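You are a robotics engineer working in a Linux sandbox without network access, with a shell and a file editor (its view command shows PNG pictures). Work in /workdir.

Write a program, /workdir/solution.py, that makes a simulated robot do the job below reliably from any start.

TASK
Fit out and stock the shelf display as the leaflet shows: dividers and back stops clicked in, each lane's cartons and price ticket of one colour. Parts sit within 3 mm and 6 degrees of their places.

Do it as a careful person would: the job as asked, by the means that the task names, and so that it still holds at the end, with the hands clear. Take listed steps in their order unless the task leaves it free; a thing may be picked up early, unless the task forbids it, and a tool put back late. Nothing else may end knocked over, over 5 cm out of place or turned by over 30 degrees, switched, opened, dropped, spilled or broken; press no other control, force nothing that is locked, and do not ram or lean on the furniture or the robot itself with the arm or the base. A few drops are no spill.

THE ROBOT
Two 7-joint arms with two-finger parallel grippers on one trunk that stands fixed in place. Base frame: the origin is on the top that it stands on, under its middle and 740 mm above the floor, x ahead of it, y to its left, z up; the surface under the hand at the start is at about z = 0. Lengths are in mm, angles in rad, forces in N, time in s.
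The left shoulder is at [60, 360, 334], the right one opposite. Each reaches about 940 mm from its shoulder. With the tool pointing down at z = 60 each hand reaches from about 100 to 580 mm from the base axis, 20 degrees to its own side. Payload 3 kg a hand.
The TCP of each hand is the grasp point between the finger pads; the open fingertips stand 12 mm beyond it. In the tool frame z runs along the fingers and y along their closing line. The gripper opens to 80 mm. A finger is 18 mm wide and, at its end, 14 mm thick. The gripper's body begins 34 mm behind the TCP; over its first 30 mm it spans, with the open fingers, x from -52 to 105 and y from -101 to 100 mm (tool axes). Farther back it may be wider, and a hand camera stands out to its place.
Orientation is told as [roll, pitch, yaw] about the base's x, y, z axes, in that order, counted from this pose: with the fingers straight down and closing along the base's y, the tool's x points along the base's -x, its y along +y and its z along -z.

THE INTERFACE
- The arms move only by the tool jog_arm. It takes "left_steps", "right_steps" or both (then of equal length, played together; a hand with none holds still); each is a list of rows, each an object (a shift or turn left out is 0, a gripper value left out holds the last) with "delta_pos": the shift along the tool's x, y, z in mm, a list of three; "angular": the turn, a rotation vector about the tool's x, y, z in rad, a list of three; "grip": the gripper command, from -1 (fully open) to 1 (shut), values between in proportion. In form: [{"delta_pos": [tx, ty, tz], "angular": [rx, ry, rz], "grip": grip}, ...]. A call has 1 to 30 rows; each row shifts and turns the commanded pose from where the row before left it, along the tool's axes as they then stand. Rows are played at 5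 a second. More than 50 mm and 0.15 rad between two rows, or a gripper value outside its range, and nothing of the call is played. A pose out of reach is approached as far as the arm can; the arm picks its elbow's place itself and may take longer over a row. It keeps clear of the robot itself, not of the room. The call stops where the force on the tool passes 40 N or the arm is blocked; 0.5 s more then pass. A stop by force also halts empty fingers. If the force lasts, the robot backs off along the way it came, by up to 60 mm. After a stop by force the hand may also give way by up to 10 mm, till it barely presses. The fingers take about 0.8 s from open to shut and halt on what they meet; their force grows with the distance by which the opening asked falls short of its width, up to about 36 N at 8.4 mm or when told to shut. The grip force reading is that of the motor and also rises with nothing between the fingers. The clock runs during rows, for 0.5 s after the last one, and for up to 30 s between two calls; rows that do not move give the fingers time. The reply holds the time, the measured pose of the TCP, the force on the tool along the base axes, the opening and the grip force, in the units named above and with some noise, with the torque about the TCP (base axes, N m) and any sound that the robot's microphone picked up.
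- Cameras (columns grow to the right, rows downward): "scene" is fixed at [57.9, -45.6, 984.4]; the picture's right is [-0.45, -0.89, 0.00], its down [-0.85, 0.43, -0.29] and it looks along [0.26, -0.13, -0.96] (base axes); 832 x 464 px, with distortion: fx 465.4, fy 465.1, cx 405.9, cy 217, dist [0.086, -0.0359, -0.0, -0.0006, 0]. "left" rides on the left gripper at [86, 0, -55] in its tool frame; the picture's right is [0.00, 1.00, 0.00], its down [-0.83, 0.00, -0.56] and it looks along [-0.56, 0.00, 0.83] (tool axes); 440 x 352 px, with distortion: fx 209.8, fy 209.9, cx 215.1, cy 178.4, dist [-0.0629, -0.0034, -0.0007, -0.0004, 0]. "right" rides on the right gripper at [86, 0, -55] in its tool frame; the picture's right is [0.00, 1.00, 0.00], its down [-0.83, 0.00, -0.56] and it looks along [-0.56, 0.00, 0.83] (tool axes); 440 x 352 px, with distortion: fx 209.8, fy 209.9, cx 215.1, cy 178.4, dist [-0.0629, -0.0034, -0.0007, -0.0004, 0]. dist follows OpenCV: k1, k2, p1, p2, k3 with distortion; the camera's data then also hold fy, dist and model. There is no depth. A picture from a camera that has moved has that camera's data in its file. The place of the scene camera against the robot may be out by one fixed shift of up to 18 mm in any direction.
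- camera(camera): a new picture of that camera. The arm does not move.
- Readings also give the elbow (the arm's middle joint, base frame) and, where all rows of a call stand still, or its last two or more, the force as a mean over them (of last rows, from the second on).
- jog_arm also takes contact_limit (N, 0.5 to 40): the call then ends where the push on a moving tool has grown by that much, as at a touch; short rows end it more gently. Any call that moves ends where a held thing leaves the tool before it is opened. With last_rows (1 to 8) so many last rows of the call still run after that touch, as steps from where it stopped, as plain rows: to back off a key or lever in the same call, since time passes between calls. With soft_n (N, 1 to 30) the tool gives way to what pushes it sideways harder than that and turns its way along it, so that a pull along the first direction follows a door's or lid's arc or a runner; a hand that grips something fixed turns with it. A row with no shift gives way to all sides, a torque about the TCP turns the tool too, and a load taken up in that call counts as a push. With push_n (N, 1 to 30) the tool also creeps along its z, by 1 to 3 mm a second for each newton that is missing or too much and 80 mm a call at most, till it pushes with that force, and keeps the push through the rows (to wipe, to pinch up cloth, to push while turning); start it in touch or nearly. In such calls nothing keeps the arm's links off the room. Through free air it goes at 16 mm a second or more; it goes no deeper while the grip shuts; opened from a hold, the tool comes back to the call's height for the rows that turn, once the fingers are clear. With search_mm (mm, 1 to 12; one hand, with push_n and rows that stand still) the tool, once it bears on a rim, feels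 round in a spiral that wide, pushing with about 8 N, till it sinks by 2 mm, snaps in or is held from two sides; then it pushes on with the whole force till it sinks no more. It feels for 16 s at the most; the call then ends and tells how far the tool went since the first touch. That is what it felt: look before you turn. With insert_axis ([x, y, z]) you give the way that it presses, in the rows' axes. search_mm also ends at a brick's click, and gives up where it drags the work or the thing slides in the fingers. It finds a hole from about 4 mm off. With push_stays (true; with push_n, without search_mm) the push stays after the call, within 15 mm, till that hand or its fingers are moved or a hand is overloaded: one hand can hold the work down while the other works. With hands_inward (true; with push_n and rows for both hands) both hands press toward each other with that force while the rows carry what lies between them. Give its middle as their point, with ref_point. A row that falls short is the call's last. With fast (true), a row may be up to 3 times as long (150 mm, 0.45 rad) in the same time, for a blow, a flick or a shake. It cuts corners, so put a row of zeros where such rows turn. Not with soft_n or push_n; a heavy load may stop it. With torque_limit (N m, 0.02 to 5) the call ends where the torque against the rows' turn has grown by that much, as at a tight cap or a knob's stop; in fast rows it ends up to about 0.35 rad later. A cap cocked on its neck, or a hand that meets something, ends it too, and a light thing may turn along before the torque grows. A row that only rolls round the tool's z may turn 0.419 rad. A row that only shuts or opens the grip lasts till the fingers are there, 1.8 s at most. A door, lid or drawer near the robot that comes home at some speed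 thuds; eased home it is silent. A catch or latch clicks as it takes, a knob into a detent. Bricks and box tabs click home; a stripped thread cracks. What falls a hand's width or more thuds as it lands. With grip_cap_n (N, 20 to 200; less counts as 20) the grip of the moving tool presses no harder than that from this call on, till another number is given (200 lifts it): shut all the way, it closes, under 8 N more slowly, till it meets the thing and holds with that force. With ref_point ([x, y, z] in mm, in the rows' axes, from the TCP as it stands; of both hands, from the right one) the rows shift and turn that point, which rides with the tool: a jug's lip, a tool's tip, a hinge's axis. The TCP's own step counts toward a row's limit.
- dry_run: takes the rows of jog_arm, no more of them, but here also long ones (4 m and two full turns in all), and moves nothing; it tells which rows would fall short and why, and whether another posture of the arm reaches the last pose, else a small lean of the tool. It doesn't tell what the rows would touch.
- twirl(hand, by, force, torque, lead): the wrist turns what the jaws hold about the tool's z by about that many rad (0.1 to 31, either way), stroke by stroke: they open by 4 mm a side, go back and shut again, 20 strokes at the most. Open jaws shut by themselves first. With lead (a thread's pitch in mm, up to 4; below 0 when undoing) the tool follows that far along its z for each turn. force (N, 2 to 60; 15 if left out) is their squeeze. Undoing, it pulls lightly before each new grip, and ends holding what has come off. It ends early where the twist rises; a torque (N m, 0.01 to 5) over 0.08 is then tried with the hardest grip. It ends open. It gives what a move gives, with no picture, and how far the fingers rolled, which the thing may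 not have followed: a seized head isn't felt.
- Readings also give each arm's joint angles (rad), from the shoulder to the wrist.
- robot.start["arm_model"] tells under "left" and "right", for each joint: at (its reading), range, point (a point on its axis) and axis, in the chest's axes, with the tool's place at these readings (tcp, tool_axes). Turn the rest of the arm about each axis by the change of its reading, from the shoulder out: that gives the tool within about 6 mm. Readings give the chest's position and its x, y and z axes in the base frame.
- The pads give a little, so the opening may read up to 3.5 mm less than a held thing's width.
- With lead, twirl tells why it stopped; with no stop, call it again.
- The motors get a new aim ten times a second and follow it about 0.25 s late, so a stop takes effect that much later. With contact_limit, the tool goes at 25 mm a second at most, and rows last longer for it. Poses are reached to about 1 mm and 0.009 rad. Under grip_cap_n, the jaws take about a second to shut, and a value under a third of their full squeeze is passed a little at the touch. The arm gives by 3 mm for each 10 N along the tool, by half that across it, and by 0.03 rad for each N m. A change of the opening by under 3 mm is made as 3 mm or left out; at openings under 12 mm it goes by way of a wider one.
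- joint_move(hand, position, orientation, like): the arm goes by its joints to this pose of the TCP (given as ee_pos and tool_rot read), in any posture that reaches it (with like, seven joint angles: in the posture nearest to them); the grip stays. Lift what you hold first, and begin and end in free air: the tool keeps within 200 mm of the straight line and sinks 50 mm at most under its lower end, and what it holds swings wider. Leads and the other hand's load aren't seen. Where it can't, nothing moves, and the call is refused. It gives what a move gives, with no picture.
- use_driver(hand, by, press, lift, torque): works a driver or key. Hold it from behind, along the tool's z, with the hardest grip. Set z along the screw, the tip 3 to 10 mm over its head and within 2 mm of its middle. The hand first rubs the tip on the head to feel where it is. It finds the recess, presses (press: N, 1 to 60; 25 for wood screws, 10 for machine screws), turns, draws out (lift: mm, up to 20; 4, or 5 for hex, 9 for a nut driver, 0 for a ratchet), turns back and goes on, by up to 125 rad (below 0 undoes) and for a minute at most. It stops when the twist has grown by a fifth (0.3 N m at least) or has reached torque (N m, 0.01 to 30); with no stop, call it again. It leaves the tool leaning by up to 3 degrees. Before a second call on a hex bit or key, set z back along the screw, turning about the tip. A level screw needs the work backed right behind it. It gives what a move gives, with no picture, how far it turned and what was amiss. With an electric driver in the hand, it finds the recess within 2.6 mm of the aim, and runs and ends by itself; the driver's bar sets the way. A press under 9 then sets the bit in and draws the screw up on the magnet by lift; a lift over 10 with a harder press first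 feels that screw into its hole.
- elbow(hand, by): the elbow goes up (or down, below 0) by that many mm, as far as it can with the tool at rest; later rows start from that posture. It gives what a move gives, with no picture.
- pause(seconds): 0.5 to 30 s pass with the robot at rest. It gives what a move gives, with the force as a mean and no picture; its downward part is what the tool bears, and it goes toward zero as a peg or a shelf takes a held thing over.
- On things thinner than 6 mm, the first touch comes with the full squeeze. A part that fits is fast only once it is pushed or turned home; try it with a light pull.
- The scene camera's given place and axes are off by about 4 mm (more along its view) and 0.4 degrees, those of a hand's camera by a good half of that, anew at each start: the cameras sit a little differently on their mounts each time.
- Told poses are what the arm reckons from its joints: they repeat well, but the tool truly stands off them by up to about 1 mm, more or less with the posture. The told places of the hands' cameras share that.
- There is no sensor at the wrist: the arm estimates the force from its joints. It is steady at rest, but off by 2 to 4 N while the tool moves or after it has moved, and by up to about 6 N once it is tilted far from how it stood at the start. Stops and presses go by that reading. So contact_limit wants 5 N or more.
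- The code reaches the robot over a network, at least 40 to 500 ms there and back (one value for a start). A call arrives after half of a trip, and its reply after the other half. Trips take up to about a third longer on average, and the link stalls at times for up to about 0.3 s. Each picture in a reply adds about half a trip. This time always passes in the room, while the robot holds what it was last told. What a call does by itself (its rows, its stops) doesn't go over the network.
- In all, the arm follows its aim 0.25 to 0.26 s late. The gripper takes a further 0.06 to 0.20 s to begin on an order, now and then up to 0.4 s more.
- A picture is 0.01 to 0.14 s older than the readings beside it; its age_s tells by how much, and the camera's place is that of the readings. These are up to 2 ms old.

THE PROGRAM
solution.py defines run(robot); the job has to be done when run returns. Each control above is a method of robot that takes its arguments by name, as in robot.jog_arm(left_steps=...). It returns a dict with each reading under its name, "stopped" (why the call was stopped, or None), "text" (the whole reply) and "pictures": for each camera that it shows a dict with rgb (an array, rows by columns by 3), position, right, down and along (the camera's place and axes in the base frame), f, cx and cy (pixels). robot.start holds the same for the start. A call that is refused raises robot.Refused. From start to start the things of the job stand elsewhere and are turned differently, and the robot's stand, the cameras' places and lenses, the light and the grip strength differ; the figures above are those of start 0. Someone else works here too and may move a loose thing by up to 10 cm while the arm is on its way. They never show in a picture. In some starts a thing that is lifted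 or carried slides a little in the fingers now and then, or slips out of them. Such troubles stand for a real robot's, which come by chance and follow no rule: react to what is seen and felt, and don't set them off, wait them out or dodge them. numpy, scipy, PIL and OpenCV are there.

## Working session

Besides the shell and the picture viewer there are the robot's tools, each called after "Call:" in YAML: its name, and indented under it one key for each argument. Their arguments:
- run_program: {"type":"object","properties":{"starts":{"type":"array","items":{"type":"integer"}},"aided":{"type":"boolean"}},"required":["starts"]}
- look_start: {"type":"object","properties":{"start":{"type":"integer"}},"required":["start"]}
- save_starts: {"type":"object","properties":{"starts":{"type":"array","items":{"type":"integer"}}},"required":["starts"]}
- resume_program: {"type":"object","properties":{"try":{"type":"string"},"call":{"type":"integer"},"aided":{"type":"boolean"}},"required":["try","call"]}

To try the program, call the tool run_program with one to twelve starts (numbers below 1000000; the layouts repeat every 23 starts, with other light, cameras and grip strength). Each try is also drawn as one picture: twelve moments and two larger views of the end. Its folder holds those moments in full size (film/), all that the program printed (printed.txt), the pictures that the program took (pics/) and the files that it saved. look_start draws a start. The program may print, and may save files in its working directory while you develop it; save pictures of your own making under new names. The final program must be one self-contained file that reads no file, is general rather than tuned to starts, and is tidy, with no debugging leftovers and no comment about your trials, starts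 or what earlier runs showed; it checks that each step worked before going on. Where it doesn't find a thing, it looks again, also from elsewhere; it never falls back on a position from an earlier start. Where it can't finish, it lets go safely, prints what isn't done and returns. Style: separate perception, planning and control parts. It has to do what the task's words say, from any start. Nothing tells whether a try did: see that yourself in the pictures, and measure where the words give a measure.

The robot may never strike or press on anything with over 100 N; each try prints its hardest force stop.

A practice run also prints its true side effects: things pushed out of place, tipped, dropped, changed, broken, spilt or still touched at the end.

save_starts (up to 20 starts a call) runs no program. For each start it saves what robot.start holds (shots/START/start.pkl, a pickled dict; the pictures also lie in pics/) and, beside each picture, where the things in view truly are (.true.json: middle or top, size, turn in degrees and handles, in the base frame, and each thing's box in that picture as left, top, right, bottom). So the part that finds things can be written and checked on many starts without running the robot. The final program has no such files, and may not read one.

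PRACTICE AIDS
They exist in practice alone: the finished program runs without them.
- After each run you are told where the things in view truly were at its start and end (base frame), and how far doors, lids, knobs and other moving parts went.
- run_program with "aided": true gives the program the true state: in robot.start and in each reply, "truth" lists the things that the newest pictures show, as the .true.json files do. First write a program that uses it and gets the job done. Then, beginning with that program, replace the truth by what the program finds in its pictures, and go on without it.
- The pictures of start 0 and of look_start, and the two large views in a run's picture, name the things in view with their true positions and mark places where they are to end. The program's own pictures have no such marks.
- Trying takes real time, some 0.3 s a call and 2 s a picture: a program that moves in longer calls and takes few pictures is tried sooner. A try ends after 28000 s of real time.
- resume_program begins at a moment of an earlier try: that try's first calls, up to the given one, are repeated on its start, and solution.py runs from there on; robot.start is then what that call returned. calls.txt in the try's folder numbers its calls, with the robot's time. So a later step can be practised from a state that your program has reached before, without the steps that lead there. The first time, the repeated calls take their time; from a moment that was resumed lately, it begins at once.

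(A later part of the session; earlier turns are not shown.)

View /tmp/v.png

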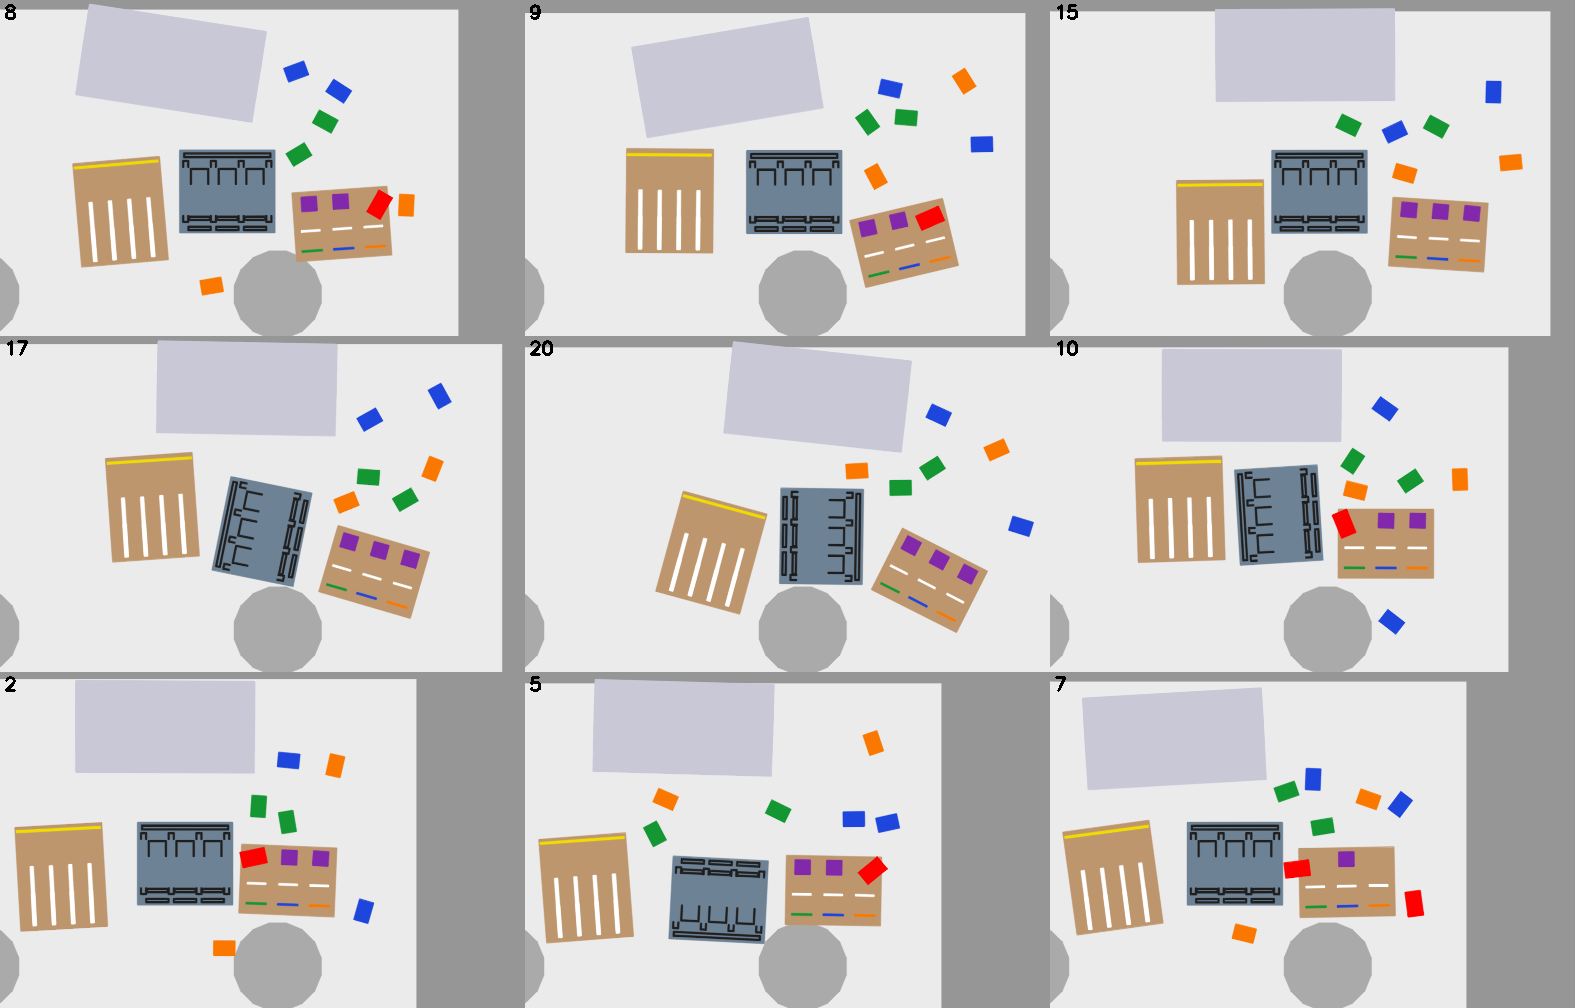

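```bash
cd /workdir; python3 - <<'EOF'
s=open('src/g_grasps.py').read()
s=s.replace('''           + pinches(X, 36, (0, -9, 7), both_ways(0, 20, 35), toward=-Y)
''','''           + pinches(X, 36, (0, -6, 4), both_ways(0, 20, 35), toward=-Y)
           + pinches(X, 36, (0, 3, 3), both_ways(0, 20, 35), 0.5, toward=-Y)
''')
open('src/g_grasps.py','w').write(s)
EOF
cat > /tmp/d.py <<'EOF'
exec(open('/workdir/dev/load.py').read())
def advance(W,kinds):
    done=[]
    for step in STEPS:
        for seat in step:
            if seat.kind in kinds:
                c=[p for p in W.parts if p.kind is seat.kind and p.colour==seat.colour(W.lanes) and p not in done and p.pose[2,2]>.9]
                if c: c[0].pose=W.base@seat.pose; done.append(c[0])
G=GRASPS[STOP]
def gd(g): return '%s'%np.round([*g.tool[1:3,3],*g.tool[:3,2],*g.tool[:3,0]],1).tolist()
for n in (0,1,5):
    W=layout(n); advance(W,[DIVIDER,STOP]); p=[p for p in W.parts if p.pose[2,2]<.9][0]
    src=Station(W,p,p.pose); tg=seat_stations(W,p,STEPS[1][2])[0]
    A=[(round(c,1),h,G.index(g)) for c,h,g in src.reaches(True) if src.access(h,g)]; B=[(round(c,1),h,G.index(g)) for c,h,g in tg.reaches(False)]
    print(n,A,B)
    for c,h,i in A[:3]:
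        print('  ',gd(G[i]),[int(handover_room(G[i],G[j])) for j in range(14)])
        for j in (0,1):
            t=time.time(); hv=find_handover(W,p,h,G[i],G[j]); print('    ',j,hv and (round(hv.cost,1),hv.where[:3,3].round(),hv.giver.round(1),hv.taker.round(1)),round(time.time()-t,1))
EOF
OMP_NUM_THREADS=1 python3 /tmp/d.py | sed 's/np.float64//g; s/array//g' | cut -c1-330
```

```text
0 [] [((0.7), 'left', 5), ((0.7), 'left', 4), ((0.7), 'left', 0), ((0.8), 'left', 1), ((1.3), 'left', 7), ((2.3), 'right', 5), ((2.4), 'right', 4), ((2.5), 'right', 1), ((2.5), 'right', 0), ((3.3), 'right', 7)]
1 [((1.8), 'right', 20), ((2.1), 'right', 30), ((2.3), 'right', 18), ((2.7), 'right', 25), ((2.9), 'right', 28), ((3.5), 'right', 24)] [((0.3), 'left', 0), ((0.3), 'left', 1), ((0.5), 'left', 5), ((0.6), 'left', 4), ((0.7), 'left', 2), ((0.8), 'left', 3), ((1.2), 'left', 7), ((1.4), 'left', 8), ((1.4), 'right', 7), ((1.5), 'righ
   [3.8, 10.9, 0.0, -0.8, -0.6, 0.0, 0.6, -0.8] [-23, -23, -27, -27, -27, -27, -30, -30, -30, -30, -40, -40, -40, -40]
     0 None 0.2
     1 None 0.2
   [12.8, 9.9, 0.0, -0.8, -0.6, 0.0, 0.6, -0.8] [-24, -24, -28, -28, -28, -28, -24, -24, -24, -24, -34, -34, -34, -34]
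     0 None 0.3
     1 None 0.3
   [5.3, 8.1, 0.0, -0.9, -0.3, 0.0, 0.3, -0.9] [-6, -6, -9, -9, -9, -9, -8, -8, -8, -8, -12, -12, -12, -12]
     0 ((2.3), ([ 400., -120.,  202.]), ([ 0.3, -0.1,  0.1,  2.6,  0.9,  1. , -1.7]), ([-0.5,  0.1,  1.2,  2.2,  0.8,  0.9, -2.9])) 0.3
     1 ((2.2), ([ 400., -120.,  202.]), ([ 0.3, -0.1,  0.1,  2.6,  0.9,  1. , -1.7]), ([ 1.2,  0. , -0.6,  2.2,  0.9,  1. ,  0.2])) 0.3
5 [((2.3), 'right', 18), ((2.9), 'right', 28), ((4.4), 'right', 20), ((4.5), 'right', 30)] [((0.4), 'left', 1), ((0.4), 'left', 0), ((0.6), 'left', 5), ((0.7), 'left', 4), ((1.0), 'right', 9), ((1.0), 'right', 8), ((1.1), 'left', 3), ((1.1), 'left', 2), ((1.2), 'right', 10), ((1.2), 'right', 11), ((1.2), 'right', 3), ((1.2), 'ri
   [5.3, 8.1, 0.0, -0.9, -0.3, 0.0, 0.3, -0.9] [-6, -6, -9, -9, -9, -9, -8, -8, -8, -8, -12, -12, -12, -12]
     0 ((2.3), ([ 400., -120.,  202.]), ([ 0.3, -0.1,  0.1,  2.6,  0.9,  1. , -1.7]), ([-0.5,  0.1,  1.2,  2.2,  0.8,  0.9, -2.9])) 0.3
     1 ((2.2), ([ 400., -120.,  202.]), ([ 0.3, -0.1,  0.1,  2.6,  0.9,  1. , -1.7]), ([ 1.2,  0. , -0.6,  2.2,  0.9,  1. ,  0.2])) 0.3
   [14.3, 7.1, 0.0, -0.9, -0.3, 0.0, 0.3, -0.9] [-2, -2, -5, -5, -5, -5, -5, -5, -5, -5, -8, -8, -8, -8]
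     0 ((2.0), ([400.,   0., 198.]), ([-0.2,  0.1,  0.9,  2.4,  0.9,  0.9, -1.5]), ([-0.1, -0.1,  0.5,  2.4,  0.9,  1.2, -3.1])) 0.0
     1 ((1.9), ([400.,   0., 198.]), ([-0.2,  0.1,  0.9,  2.4,  0.9,  0.9, -1.5]), ([ 0.1, -0.1,  0.3,  2.4,  0.8,  1.1,  0. ])) 0.0
   [3.8, 10.9, 0.0, -0.8, -0.6, 0.0, 0.6, -0.8] [-23, -23, -27, -27, -27, -27, -30, -30, -30, -30, -40, -40, -40, -40]
     0 None 0.2
     1 None 0.2
```

```bash
cd /workdir; ls; wc -l src/*.py dev/*.py; cat src/a_geometry.py src/b_robot.py
```

```text
dev
pics
runs
shots
solution.py
src
start0
   185 src/a_geometry.py
   142 src/b_robot.py
   305 src/c_edges.py
   168 src/d_models.py
   227 src/e_finding.py
   110 src/e_workplace.py
   144 src/f_motion.py
   151 src/g_grasps.py
   165 src/g_routes.py
    85 src/h_rig.py
    88 src/i_arms.py
    29 dev/cam.py
     3 dev/embed.py
    22 dev/expA.py
    17 dev/expB.py
    14 dev/expC.py
    23 dev/feas.py
    43 dev/fing.py
    71 dev/geo.py
    30 dev/hook.py
    12 dev/k0.py
    31 dev/kin.py
    53 dev/load.py
    12 dev/map.py
    23 dev/mock.py
    19 dev/p16.py
    66 dev/p17.py
    75 dev/p18.py
    55 dev/p19.py
    57 dev/probe2.py
    41 dev/probe_lib.py
    35 dev/survey0.py
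    14 dev/survey1.py
    23 dev/t1.py
    16 dev/t2.py
    11 dev/t3.py
    14 dev/view.py
  2579 total
import functools
import itertools
from dataclasses import dataclass, field

import cv2
import numpy as np
from scipy.spatial.transform import Rotation

# =============================================================================
# GEOMETRY  (mm, rad; a pose is a 4 x 4 matrix)
# =============================================================================

X, Y, Z = np.eye(3)
TOOL_DOWN = np.diag([-1.0, 1.0, -1.0])


def _plane_turn(angle, i, j):
    angle = np.asarray(angle, float)
    turn = np.zeros(angle.shape + (3, 3))
    turn[..., i, i] = turn[..., j, j] = np.cos(angle)
    turn[..., j, i] = np.sin(angle)
    turn[..., i, j] = -np.sin(angle)
    turn[..., 3 - i - j, 3 - i - j] = 1.0
    return turn


def rot_x(angle):
    return _plane_turn(angle, 1, 2)


def rot_y(angle):
    return _plane_turn(angle, 2, 0)


def rot_z(angle):
    return _plane_turn(angle, 0, 1)


def rot_of(vector):
    return Rotation.from_rotvec(vector).as_matrix()


def rotvec_of(turn):
    return Rotation.from_matrix(turn).as_rotvec()


def pose(place=(0, 0, 0), turn=None):
    out = np.eye(4)
    out[:3, 3] = place
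    if turn is not None:
        out[:3, :3] = turn
    return out


def flat_pose(x, y, yaw, z=0.0):
    return pose((x, y, z), rot_z(yaw))


def inverse(a):
    return pose(-a[:3, :3].T @ a[:3, 3], a[:3, :3].T)


def shifted(a, shift):
    return pose(a[:3, 3] + shift, a[:3, :3])


def apply(a, points):
    return np.asarray(points, float) @ a[:3, :3].T + a[:3, 3]


def yaw_of(a):
    return np.arctan2(a[1, 0], a[0, 0])


def wrap(angle):
    return (angle + np.pi) % (2 * np.pi) - np.pi


def unit(vector):
    vector = np.asarray(vector, float)
    return vector / np.maximum(np.linalg.norm(vector, axis=-1, keepdims=True), 1e-12)


def apart(a, b):
    """Distance and angle between two poses."""
    return np.linalg.norm(a[:3, 3] - b[:3, 3]), np.linalg.norm(rotvec_of(a[:3, :3].T @ b[:3, :3]))


def between(a, b, share):
    turn = a[:3, :3] @ rot_of(share * rotvec_of(a[:3, :3].T @ b[:3, :3]))
    return pose(a[:3, 3] + share * (b[:3, 3] - a[:3, 3]), turn)


def spaced(poses, step):
    """The poses along a chain of straight lines, at most `step` mm and 0.1 rad apart."""
    chain = [poses[0]]
    for goal in poses[1:]:
        distance, angle = apart(chain[-1], goal)
        count = max(1, int(np.ceil(max(distance / step, angle / 0.1))))
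        chain += [between(chain[-1], goal, (k + 1) / count) for k in range(count)]
    return chain


def grid_of(*values):
    """All combinations of the values, one to a row."""
    return np.stack(np.meshgrid(*values, indexing="ij"), -1).reshape(-1, len(values))


CORNER_SIGNS = np.array(list(itertools.product((-1.0, 1.0), repeat=3)))


class Boxes:
    """A set of oriented boxes."""

    def __init__(self, middle=(), half=(), axes=None):
        self.middle = np.array(middle, float).reshape(-1, 3)
        self.half = np.array(half, float).reshape(-1, 3)
        self.axes = np.tile(np.eye(3), (len(self.middle), 1, 1)) if axes is None else np.array(axes, float)

    @staticmethod
    def spanning(*spans):
        """Boxes along the axes, each given as (x0, x1, y0, y1, z0, z1)."""
        spans = np.array(spans, float).reshape(-1, 3, 2)
        return Boxes(spans.mean(2), np.abs(spans[:, :, 1] - spans[:, :, 0]) / 2)

    @staticmethod
    def joined(sets):
        sets = [Boxes()] + list(sets)
        return Boxes(*(np.concatenate([getattr(s, key) for s in sets]) for key in ("middle", "half", "axes")))

    def __len__(self):
        return len(self.middle)

    def __add__(self, other):
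        return Boxes.joined([self, other])

    def __getitem__(self, which):
        return Boxes(self.middle[which], self.half[which], self.axes[which].reshape(-1, 3, 3))

    def at(self, where):
        return Boxes(apply(where, self.middle), self.half, where[:3, :3] @ self.axes)

    def grown(self, by):
        return Boxes(self.middle, self.half + by, self.axes)

    def corners(self):
        return (self.middle[:, None] + np.einsum("kij,kcj->kci", self.axes, self.half[:, None] * CORNER_SIGNS))

    def distance(self, points):
        """Signed distance of each point from each box: shape (..., boxes)."""
        points = np.asarray(points, float)
        local = points.reshape(-1, 3) @ self.axes.transpose(1, 2, 0).reshape(3, -1, order="F")
        local = local.reshape(-1, len(self), 3) - np.einsum("ki,kij->kj", self.middle, self.axes)
        beyond = np.abs(local) - self.half
        outside = np.sqrt((np.maximum(beyond, 0) ** 2).sum(-1))
        return (outside + np.minimum(beyond.max(-1), 0)).reshape(points.shape[:-1] + (len(self),))

    def gap(self, other):
        """Least gap between two sets along their separating axes; below 0 where they overlap."""
        if not len(self) or not len(other):
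            return np.inf
        reach = other.distance(self.middle) - np.linalg.norm(self.half, axis=1)[:, None]
        i, j = np.nonzero(reach < 30.0)
        if not len(i):
            return reach.min()
        a, b = self.axes[i].transpose(0, 2, 1), other.axes[j].transpose(0, 2, 1)
        axes = np.concatenate([a, b, np.cross(a[:, :, None], b[:, None]).reshape(-1, 9, 3)], 1)
        length = np.linalg.norm(axes, axis=-1)
        axes = axes / np.maximum(length, 1e-6)[..., None]
        gaps = np.abs(axes @ (self.middle[i] - other.middle[j])[..., None])[..., 0]
        gaps -= (np.abs(axes @ self.axes[i]) * self.half[i][:, None]).sum(-1)
        gaps -= (np.abs(axes @ other.axes[j]) * other.half[j][:, None]).sum(-1)
        return min(np.where(length > 1e-3, gaps, -np.inf).max(1).min(), 30.0)

    def blocks(self, eye, points, slack=0.5):
        """Which of the points are hidden from the eye by a box."""
        if not len(self) or not len(points):
            return np.zeros(len(points), bool)
        start = np.einsum("ki,kij->kj", eye - self.middle, self.axes)
        ray = np.einsum("ni,kij->nkj", points - eye, self.axes)
        ray = np.where(np.abs(ray) < 1e-9, 1e-9, ray)
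        half = np.maximum(self.half - slack, 0.05)
        t0, t1 = (-half - start) / ray, (half - start) / ray
        enter, leave = np.minimum(t0, t1).max(-1), np.maximum(t0, t1).min(-1)
        return ((enter < leave) & (enter < 1) & (leave > 0)).any(1)


# =============================================================================
# THE ROBOT'S BODY: kinematics and shape
# =============================================================================

HANDS = ("left", "right")
SHOULDER = {"left": np.array([60.0, 360.0, 334.0]), "right": np.array([60.0, -360.0, 334.0])}
JOINT_SIGN = {"left": np.array([-1.0, 1, -1, 1, -1, 1, -1]), "right": np.ones(7)}
MIRROR = {"left": np.array([1.0, -1, 1]), "right": np.ones(3)}
JOINT_LOW = np.array([-2.862, -1.728, -2.862, 0.105, -2.862, -0.576, -3.648])
JOINT_HIGH = np.array([2.862, 1.728, 2.862, 3.037, 2.862, 2.7, 2.077])
UPPER_ARM = np.array([82.5, 0.0, 316.0])
FOREARM = np.array([-82.5, 0.0, 384.0])
WRIST_TO_TCP = np.array([-88.0, 0.0, 207.0])
FULL_OPENING = 80.0
FINGER_REACH = 12.0

# Spheres (x, y, z, radius) that wrap the right arm's links, in the frames of link_frames().
LINK_SPHERES = [
    [(0, 0, -300, 76), (0, 0, -240, 66), (-70, 30, -290, 72), (-70, -30, -290, 72)],
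    [(0, -74, 0, 58), (0, -30, -10, 60), (0, -30, -65, 58), (0, -8, -120, 58), (0, 0, -170, 58)],
    [(0, 74, 0, 58), (0, 30, 10, 60), (0, 30, 65, 58), (0, 8, 120, 58), (0, 0, 170, 58)],
    [(0, 0, 216, 58), (20, 10, 260, 58), (82, 60, 316, 54), (70, 20, 305, 56)],
    [(0, -20, 0, 56), (0, -60, 0, 54), (-45, -25, 35, 58), (-82, 0, 75, 58), (-82, 0, 120, 58)],
    [(0, 0, -220, 58), (0, 45, -180, 52), (0, 78, -135, 42), (0, 88, -95, 42), (0, 85, -50, 45), (0, 78, 0, 54)],
    [(0, 0, 0, 56), (-45, 0, 0, 54), (-88, 0, -42, 52), (-88, 0, 0, 50), (-88, 0, 40, 50)],
    [(0, 0, -130, 50), (0, 68, -125, 36), (0, -68, -125, 36)]
    + [(0, y, z, 38) for y in (-72, -24, 24, 72) for z in (-90, -60)]
    + [(55, 0, -95, 25), (86, 0, -62, 26), (0, 40, -12, 26), (0, -40, -12, 26)],
]
SPHERE_LINK = np.concatenate([[link] * len(spheres) for link, spheres in enumerate(LINK_SPHERES)])
SPHERES = np.concatenate(LINK_SPHERES).astype(float)
HAND_LINK = 7
TRUNK = (Boxes.spanning((-70, 80, -45, 45, 0, 110))
         + Boxes.spanning((-30, 30, -25, 25, 0, 1200)).at(pose((0, 0, 100), rot_y(-0.22))))

# The robot keeps its hands out of a drum round each arm's foot.
FOOT_ROOM = Boxes.joined(Boxes.spanning((-103, 103, -20, 20, 0, 150)).at(flat_pose(*SHOULDER[hand][:2], k * np.pi / 8))
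                         for hand in HANDS for k in range(8))

PALM = Boxes.spanning((-23, 23, -103, 103, -50, -34), (-31, 31, -103, 103, -112, -50), (-53, -30, -19, 19, -81, -43),
                      (74, 108, -14, 14, -81, -48), (28, 80, -8, 8, -100, -68), (-48, 48, -92, 92, -160, -112))


def finger_boxes(opening):
    inner = opening / 2
    return Boxes.spanning(*[(-half, half, side * (inner + near), side * (inner + far), *span) for side in (-1, 1)
                            for half, near, far, span in ((9, 0, 14, (-3, 12)), (9.5, 6, 18, (-9, -3)),
                                                          (10, 10, 24, (-16, -9)), (11, 4, 28, (-34, -16)))])


def hand_boxes(opening):
    return PALM + finger_boxes(opening)


def link_frames(hand, joints):
    """(origin, axes) of the foot and the seven links, for one posture or an array of them."""
    q = np.asarray(joints, float) * JOINT_SIGN[hand]
    shoulder = np.broadcast_to(SHOULDER[hand], q.shape[:-1] + (3,))
    r1 = rot_z(q[..., 0])
    r2 = r1 @ rot_y(q[..., 1])
    r3 = r2 @ rot_z(q[..., 2])
    r4 = r3 @ rot_y(q[..., 3])
    r5 = r4 @ rot_z(q[..., 4])
    r6 = r5 @ rot_y(q[..., 5])
    elbow = shoulder + r3 @ UPPER_ARM
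    wrist = elbow + r4 @ FOREARM
    return [(shoulder, rot_z(0 * q[..., 0])), (shoulder, r1), (shoulder, r2), (shoulder, r3), (elbow, r4),
            (wrist, r5), (wrist, r6), (wrist + r6 @ WRIST_TO_TCP, r6 @ rot_z(q[..., 6]))]


def tool_pose(hand, joints):
    return pose(*link_frames(hand, joints)[HAND_LINK])


def sphere_places(hand, joints, load=None):
    """Middles of the arm's spheres, followed by those of the load (given in the tool's frame)."""
    frames = link_frames(hand, joints)
    local = [SPHERES[SPHERE_LINK == link, :3] * MIRROR[hand] for link in range(len(frames))]
    if load is not None:
        local[HAND_LINK] = np.vstack([local[HAND_LINK], load[:, :3]])
    return np.concatenate([origin[..., None, :] + points @ np.swapaxes(axes, -1, -2)
                           for (origin, axes), points in zip(frames, local)], -2)


def postures(hand, tool, count=72, margin=0.06):
    """All postures that reach the tool pose, sampled along the last joint."""
    sign = JOINT_SIGN[hand]
    q7 = np.linspace(JOINT_LOW[6] + margin + 1e-6, JOINT_HIGH[6] - margin - 1e-6, count) * sign[6]
    r6 = tool[:3, :3] @ rot_z(-q7)
    wrist = tool[:3, 3] - SHOULDER[hand] - r6 @ WRIST_TO_TCP
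    upper, fore = np.linalg.norm(UPPER_ARM), np.linalg.norm(FOREARM)
    cosine = ((wrist ** 2).sum(1) - upper ** 2 - fore ** 2) / (2 * upper * fore)
    q4 = np.arccos(np.clip(cosine, -1, 1)) + np.arcsin(UPPER_ARM[0] / upper) - np.arcsin(FOREARM[0] / fore)
    from_forearm = -(FOREARM + rot_y(-q4) @ UPPER_ARM)
    from_wrist = -np.einsum("nji,nj->ni", r6, wrist)
    ratio = from_forearm[:, 2] / np.hypot(from_wrist[:, 0], from_wrist[:, 2])
    possible = (cosine < 0.985) & (np.abs(ratio) < 1)
    found = []
    for wrist_side in (1, -1):
        q6 = wrap(wrist_side * np.arccos(np.clip(ratio, -1, 1)) - np.arctan2(from_wrist[:, 0], from_wrist[:, 2]))
        turned = np.einsum("nij,nj->ni", rot_y(q6), from_wrist)
        q5 = wrap(np.arctan2(from_forearm[:, 1], from_forearm[:, 0]) - np.arctan2(turned[:, 1], turned[:, 0]))
        r3 = r6 @ rot_y(-q6) @ rot_z(-q5) @ rot_y(-q4)
        for side in (1, -1):
            q1 = np.arctan2(side * r3[:, 1, 2], side * r3[:, 0, 2])
            q2 = side * np.arccos(np.clip(r3[:, 2, 2], -1, 1))
            q3 = np.arctan2(side * r3[:, 2, 1], -side * r3[:, 2, 0])
            q = np.stack([q1, q2, q3, q4, q5, q6, q7], 1) * sign
            found.append(q[possible & (limit_margin(q) >= margin)])
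    return np.vstack(found)


def limit_margin(joints):
    return np.minimum(joints - JOINT_LOW, JOINT_HIGH - joints).min(-1)


def jacobian(hand, joints):
    """Tool shift (in units of 300 mm) and turn for each joint's turn: shape (..., 6, 7)."""
    frames = link_frames(hand, joints)
    tcp = frames[HAND_LINK][0]
    columns = []
    for k, (origin, axes) in enumerate(frames[1:]):
        axis = axes[..., :, 1 if k % 2 else 2] * JOINT_SIGN[hand][k]
        columns.append(np.concatenate([np.cross(axis, tcp - origin) / 300.0, axis], -1))
    return np.stack(columns, -1)


def follow(hand, joints, tool, rounds=6):
    """The postures that reach a nearby tool pose with the least change, and whether they do."""
    joints = np.array(joints, float)
    for _ in range(rounds + 1):
        place, axes = link_frames(hand, joints)[HAND_LINK]
        error = np.concatenate([(tool[:3, 3] - place) / 300.0,
                                rotvec_of(tool[:3, :3] @ np.swapaxes(axes, -1, -2))], -1)
        if np.abs(error).max() < 2e-4:
            break
        jac = jacobian(hand, joints)
        square = jac @ np.swapaxes(jac, -1, -2) + 1e-4 * np.eye(6)
        joints += np.clip((np.swapaxes(jac, -1, -2) @ np.linalg.solve(square, error[..., None]))[..., 0], -0.4, 0.4)
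    return joints, np.abs(error).max(-1) < 2e-3
```

```bash
cd /workdir; cat src/d_models.py src/e_workplace.py
```

```text
# =============================================================================
# THE KIT: shapes of its parts, each upright on its origin with its front toward -y
# =============================================================================

PLATE = 7.0  # thickness of the base's plate
BOARD = 8.0  # thickness of the boards that the parts come on
CLIP_HEIGHT = 8.0
PITCH = 66.0
LANES = PITCH * np.array([-1, 0, 1])
DIVIDER_PLACES = PITCH * np.array([-1.5, -0.5, 0.5, 1.5])
HEADER_ROW, STOP_ROW, CARTON_ROWS, FENCE_ROW, TICKET_ROW = 86.0, 34.0, (-2.5, -39.5), -64.0, -88.0
LANE_COLOURS = ("blue", "orange", "green")
HALF_TURN = pose(turn=rot_z(np.pi))


def base_model():
    """The base's edges and boxes: a plate with walled sockets, which narrow from their mouths to the parts' size."""
    lines, spans = [], [(-113, 113, -98, 98, 0, PLATE)]
    floor, mouth, outer = 0.45, 1.5, 3.5

    def wall(a, b, outward, height, corners=(0, 0), free=True):
        a, b, outward = np.array([*a, PLATE]), np.array([*b, PLATE]), np.array([*outward, 0.0])
        for facing, low, high in ((-outward, floor, mouth), (outward, outer, outer))[:1 + free]:
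            for shift, cue in ((low * outward, "dark"), (high * outward + height * Z, "light")):
                lines.append(Edges.line(a + shift, b + shift, facing, -Z, cue))
        along = outer * unit(b - a)
        spans.append(np.column_stack([a - corners[0] * along + mouth * outward,
                                      b + corners[1] * along + outer * outward + height * Z]).ravel())

    def slot(x, y, kind, free_ends=True):
        length, width = kind.size[:2] / 2
        for side in (-1, 1):
            wall((x - length, y + side * width), (x + length, y + side * width), (0, side), kind.rim)
            wall((x + side * length, y - width), (x + side * length, y + width), (side, 0), kind.rim, (1, 1), free_ends)

    def seat(x, closed, open_end, kind, free_sides=True):
        width, back = kind.size[0] / 2, np.sign(closed - open_end)
        wall((x - width, closed), (x + width, closed), (0, back), kind.rim)
        for side in (-1, 1):
            inner = x + side * width
            wall((inner, closed), (inner, open_end), (side, 0), kind.rim, (1, 0), free_sides or abs(inner) > 100)

    for x in DIVIDER_PLACES:
        seat(x, 70, 58, DIVIDER)
        seat(x, -70, -58, DIVIDER, False)
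    for x in LANES:
        seat(x, STOP_ROW + 17, STOP_ROW - 17, STOP)
        slot(x, FENCE_ROW, FENCE, False)
        slot(x, TICKET_ROW, TICKET)
    slot(0, HEADER_ROW, HEADER)
    for side in (-1, 1):
        lines.append(Edges.line((-113, side * 98, PLATE - 0.5), (113, side * 98, PLATE - 0.5), Z, side * Y, "grey", 4))
        lines.append(Edges.line((side * 113, -98, PLATE - 0.5), (side * 113, 98, PLATE - 0.5), Z, side * X, "grey", 4))
    return Edges.joined(lines), Boxes.spanning(*spans)


def pad_edges(opening):
    """The outline of the dark finger pads, in the tool's frame."""
    lines = []
    for side in (-1, 1):
        corners = [(x, 0.3 + side * (opening / 2 + y), z) for x, y, z in
                   ((-9.0, 2, -5.4), (-9.0, 8.36, -5.4), (8.6, 9.44, -4.5), (8.6, 9.27, 9.5), (8.6, 1.5, 9.5))]
        faces = ((-Z, -X), (-Z, side * Y), (X, side * Y), (X, Z))
        lines += [Edges.line(a, b, *pair, "dark", step=1.5) for a, b, pair in zip(corners, corners[1:], faces)]
    return Edges.joined(lines)


def leaflet_model():
    """The outline of the leaning A3 sheet and of its view from above, and the room that its stand takes."""
    lines = []
    for (left, right, low, high), cue in (((-210, 210, 0, 297), "grey"), (LEAFLET_PLAN, "dark")):
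        corners = [(left, high, 0), (left, low, 0), (right, low, 0), (right, high, 0)]
        for a, b, side in zip(corners, corners[1:], (-X, -Y, X)):
            lines.append(Edges.line(a, b, Z, side, cue, crease=True, step=6))
    boxes = Boxes.spanning((-212, 212, 0, 300, -12, 2)).at(LEAFLET_SHEET)
    boxes += Boxes.spanning(*[(-212, 212, 10 + 0.577 * high, 215, 0, high) for high in (70, 140, 210)])
    return Edges.joined(lines).at(LEAFLET_SHEET), boxes


class Kind:
    """A kind of part. `outline` gives its edges for a colour, and `sides` the turns that lay it on its other faces."""

    def __init__(self, name, size, rim, colours, boxes=None, outline=None, sides=(), reversible=True, clicks=False):
        self.name, self.size, self.rim, self.colours, self.clicks = name, np.array(size, float), rim, colours, clicks
        self.middle = self.size[2] / 2 * Z
        self.boxes = boxes or Boxes(self.middle, self.size / 2)
        self.edges = {colour: (outline or self._block)(colour) for colour in colours}
        self.likenesses = [np.eye(4), HALF_TURN] if reversible else [np.eye(4)]
        self.rests = [np.eye(4)]
        for turn in sides:
            lying = pose(-turn @ self.middle, turn)
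            self.rests.append(shifted(lying, -self.boxes.at(lying).corners()[..., 2].min() * Z))

    def _block(self, colour):
        x, y, z = self.size / (2, 2, 1)
        return Edges.prism([(-y, 0), (y, 0), (y, z), (-y, z)], x, colour, 2.5 if x < 50 else 5)


def stop_outline(colour):
    return (Edges.prism([(-17, 0), (17, 0), (17, 6), (-13, 6), (-13, 58), (-17, 58)], 18, colour, 2.0)
            + Edges.prism([(-13, 6), (13, 6), (-13, 37.5)], 1.7, colour, 3.0))


QUARTER = np.pi / 2
DIVIDER = Kind("divider", (7, 140, 50), 10, ("white",),
               Boxes.spanning((-3.5, 3.5, 0, 70, 0, 50), (-3.5, 3.5, -70, 0, 0, 27))
               + Boxes.spanning((-3.5, 3.5, 0, 73.7, -22, 0)).at(pose((0, -70, 27), rot_x(np.arctan2(23, 70)))),
               lambda colour: Edges.prism([(-70, 0), (70, 0), (70, 50), (0, 50), (-70, 27)], 3.5, colour, 3),
               (rot_y(QUARTER), rot_y(-QUARTER)), reversible=False, clicks=True)
STOP = Kind("back stop", (36, 34, 58), 6, ("purple",),
            Boxes.spanning((-18, 18, -17, -13, 0, 58), (-18, 18, -13, 17, 0, 6), (-2, 2, -13, 4, 6, 17),
                           (-2, 2, -13, -6, 17, 29)),
            stop_outline, (rot_x(QUARTER), rot_y(QUARTER), rot_y(-QUARTER), rot_x(-np.pi + np.arctan2(52, 30))),
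            reversible=False, clicks=True)
FENCE = Kind("fence", (44, 3, 38), 10, ("white",), sides=(rot_x(QUARTER),))
CARTON = Kind("carton", (50, 34, 80), 0, LANE_COLOURS, sides=(rot_x(QUARTER), rot_y(QUARTER)))
TICKET = Kind("ticket", (48, 3, 30), 7, LANE_COLOURS, sides=(rot_x(QUARTER),))
HEADER = Kind("header", (200, 4, 125), 21, ("yellow",), sides=(rot_x(QUARTER),))


@dataclass
class Holder:
    """A board with clips, and the parts that stand in them as (kind, x, y)."""
    board: tuple
    stands: list
    clips: list

    def boxes(self):
        return Boxes.spanning((*self.board, 0, BOARD), *[(*clip, BOARD, BOARD + CLIP_HEIGHT) for clip in self.clips])

    def poses(self):
        return [(kind, pose((x, y, BOARD))) for kind, x, y in self.stands]


RACK = Holder((-103, 103, -80, 166), [(DIVIDER, x, 0) for x in (-69, -23, 23, 69)] + [(HEADER, 0, 155)],
              [(x - 7, x + 7, y - 8, y + 8) for x in (-69, -23, 23, 69) for y in (-52, 52)]
              + [(x - 10, x + 10, 149, 161) for x in (-74, 74)])
TRAY = Holder((-113, 113, -70, 93), [(kind, x, y) for kind, y in ((FENCE, 0), (TICKET, -48)) for x in (-75, 0, 75)],
              [(x - 13, x + 13, y - 5, y + 5) for x in (-75, 0, 75) for y in (0, -48)])
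TRAY_STOPS = [pose((x, 66, BOARD)) for x in (-75, 0, 75)]
LEAFLET_SHEET = pose(turn=rot_x(np.pi / 3))
LEAFLET_PLAN = (61.5, 140.5, 13, 81.5)
BASE_EDGES, BASE_BOXES = base_model()
LEAFLET_EDGES, LEAFLET_BOXES = leaflet_model()
BASE_BULK = Boxes.spanning((-113, 113, -98, 98, 0, PLATE + 10), (-105, 105, 80, 92, 0, PLATE + 21))


@dataclass(eq=False)
class Seat:
    """A part's place in the base's frame; `lane` counts from the left, for parts that go by colour."""
    kind: Kind
    pose: np.ndarray
    lane: int = None

    def colour(self, lanes):
        return self.kind.colours[0] if self.lane is None else lanes[self.lane]


def lane_seats(kind, y):
    return [Seat(kind, pose((LANES[lane], y, PLATE)), lane if len(kind.colours) > 1 else None) for lane in (1, 0, 2)]


# The leaflet's steps. Within a step the middle lane comes first, which leaves the most room for the fingers.
STEPS = [[Seat(DIVIDER, pose((x, 0, PLATE))) for x in DIVIDER_PLACES],
         lane_seats(STOP, STOP_ROW), lane_seats(FENCE, FENCE_ROW), *[lane_seats(CARTON, y) for y in CARTON_ROWS],
         lane_seats(TICKET, TICKET_ROW), [Seat(HEADER, pose((0, HEADER_ROW, PLATE)))]]


# =============================================================================
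# PERCEPTION: what is known of the workplace
# =============================================================================

BENCH_FRONT = -85.0
TALLEST = 270.0  # nothing on the bench stands higher than this
TALLEST_PART = 140.0


@dataclass(eq=False)
class Part:
    kind: Kind
    colour: str
    pose: np.ndarray

    @property
    def edges(self):
        return self.kind.edges[self.colour]

    @property
    def name(self):
        return self.kind.name if len(self.kind.colours) == 1 else f"{self.colour} {self.kind.name}"

    def boxes(self):
        return self.kind.boxes.at(self.pose)

    def middle(self):
        return apply(self.pose, self.kind.middle)


class Workplace:
    """The bench and the things on it, as the pictures have shown them."""

    def __init__(self):
        self.ahead = self.right = 0.0
        self.leaflet = self.lanes = self.base = self.rack = self.tray = None
        self.parts = []

    def holders(self):
        return [(holder, where) for holder, where in ((RACK, self.rack), (TRAY, self.tray)) if where is not None]

    def left(self):
        """Where the kit ends to the left; other people's things may stand beyond."""
        boxes = Boxes.joined([holder.boxes().at(where) for holder, where in self.holders()] + [BASE_BOXES.at(self.base)])
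        return boxes.corners()[..., 1].max() + 25

    def room(self, over_parts=False):
        """Bench, walls and leaflet; what is not known is taken to be full up to the tallest thing's height."""
        known = all(thing is not None for thing in (self.leaflet, self.base, self.rack))
        left = self.left() if known else -2500
        boxes = Boxes.spanning((BENCH_FRONT, 1500, -2500, 2500, -100, TALLEST_PART if over_parts or not known else 0),
                               (self.ahead, 1500, -2500, 2500, 0, 2000), (-1000, 1500, -2500, self.right, 0, 2000),
                               (170, 400, left, 2500, 0, 75), (400, 1500, left, 2500, 0, TALLEST))
        return boxes + LEAFLET_BOXES.at(self.leaflet) if known else boxes

    def things(self, without=(), fine=True):
        """The base, the holders and the parts."""
        fixed = [holder.boxes().at(where) for holder, where in self.holders()]
        if self.base is not None:
            fixed.append((BASE_BOXES if fine else BASE_BULK).at(self.base))
        return Boxes.joined(fixed + [part.boxes() for part in self.parts if part not in without])

    def floor_at(self, point):
        """The height of what a thing would lie on there, or None beyond the kit's part of the bench."""
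        if not (BENCH_FRONT < point[0] < self.ahead and self.right < point[1] < 640):
            return None
        boards = [(holder.boxes(), where) for holder, where in self.holders()] + [(BASE_BOXES, self.base)]
        for boxes, where in boards:
            if where is not None and boxes[:1].at(where).distance((point[0], point[1], 1.0))[0] <= 0:
                return 2 * boxes.half[0, 2]
        return 0.0

    def note_walls(self, views):
        """The walls stand where the bench is seen to end, and beyond wherever the arms have been."""
        arms = np.vstack([sphere_places(hand, views[0].joints[hand]) for hand in HANDS])
        radius = np.tile(SPHERES[:, 3], 2)
        ahead, right = bench_ends(views)
        self.ahead, self.right = max(ahead, (arms[:, 0] + radius).max()), min(right, (arms[:, 1] - radius).min())

    def read_survey(self, views):
        """Finds the kit as it was laid out, and tells what is missing."""
        def on_board(point):
            return None if self.floor_at(point) is None else BOARD

        self.base = find_base(views)
        self.leaflet, self.lanes = find_leaflet(views)
        headers = find_loose(views, HEADER, "yellow", HEADER.rests[:1], on_board, Boxes())[:2]
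        self.rack = find_holder(RACK, [where @ like @ inverse(RACK.poses()[-1][1]) for _, where in headers
                                       for like in HEADER.likenesses], views)
        stops = find_loose(views, STOP, "purple", STOP.rests[:1], on_board, Boxes())[:3]
        self.tray = find_holder(TRAY, [where @ inverse(stand) for _, where in stops for stand in TRAY_STOPS], views)
        self.parts = [Part(kind, kind.colours[0], where @ stand)
                      for holder, where in self.holders() for kind, stand in holder.poses()]
        tickets = [part for part in self.parts if part.kind is TICKET]
        for ticket, colour in zip(tickets, ticket_colours(views, [part.pose for part in tickets], self.things(tickets))):
            ticket.colour = colour
        missing = [name for name in ("leaflet", "base", "rack", "tray") if getattr(self, name) is None]
        for kind, colour, count in [(STOP, "purple", 3)] + [(CARTON, colour, 2) for colour in LANE_COLOURS]:
            found = find_loose(views, kind, colour, kind.rests, self.floor_at, self.things())
            found = [Part(kind, colour, where) for score, where in found[:count] if score > 0.12]
            self.parts += found
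            missing += [kind.name] * (count - len(found))
        return missing

    def marks(self):
        """Things that stand flat and sharp enough to calibrate the cameras on."""
        return ([(BASE_EDGES[::2], self.base)] + [(holder_model(holder)[0], where) for holder, where in self.holders()]
                + [(part.edges, part.pose) for part in self.parts if part.kind is CARTON and part.pose[2, 2] > 0.999])
```

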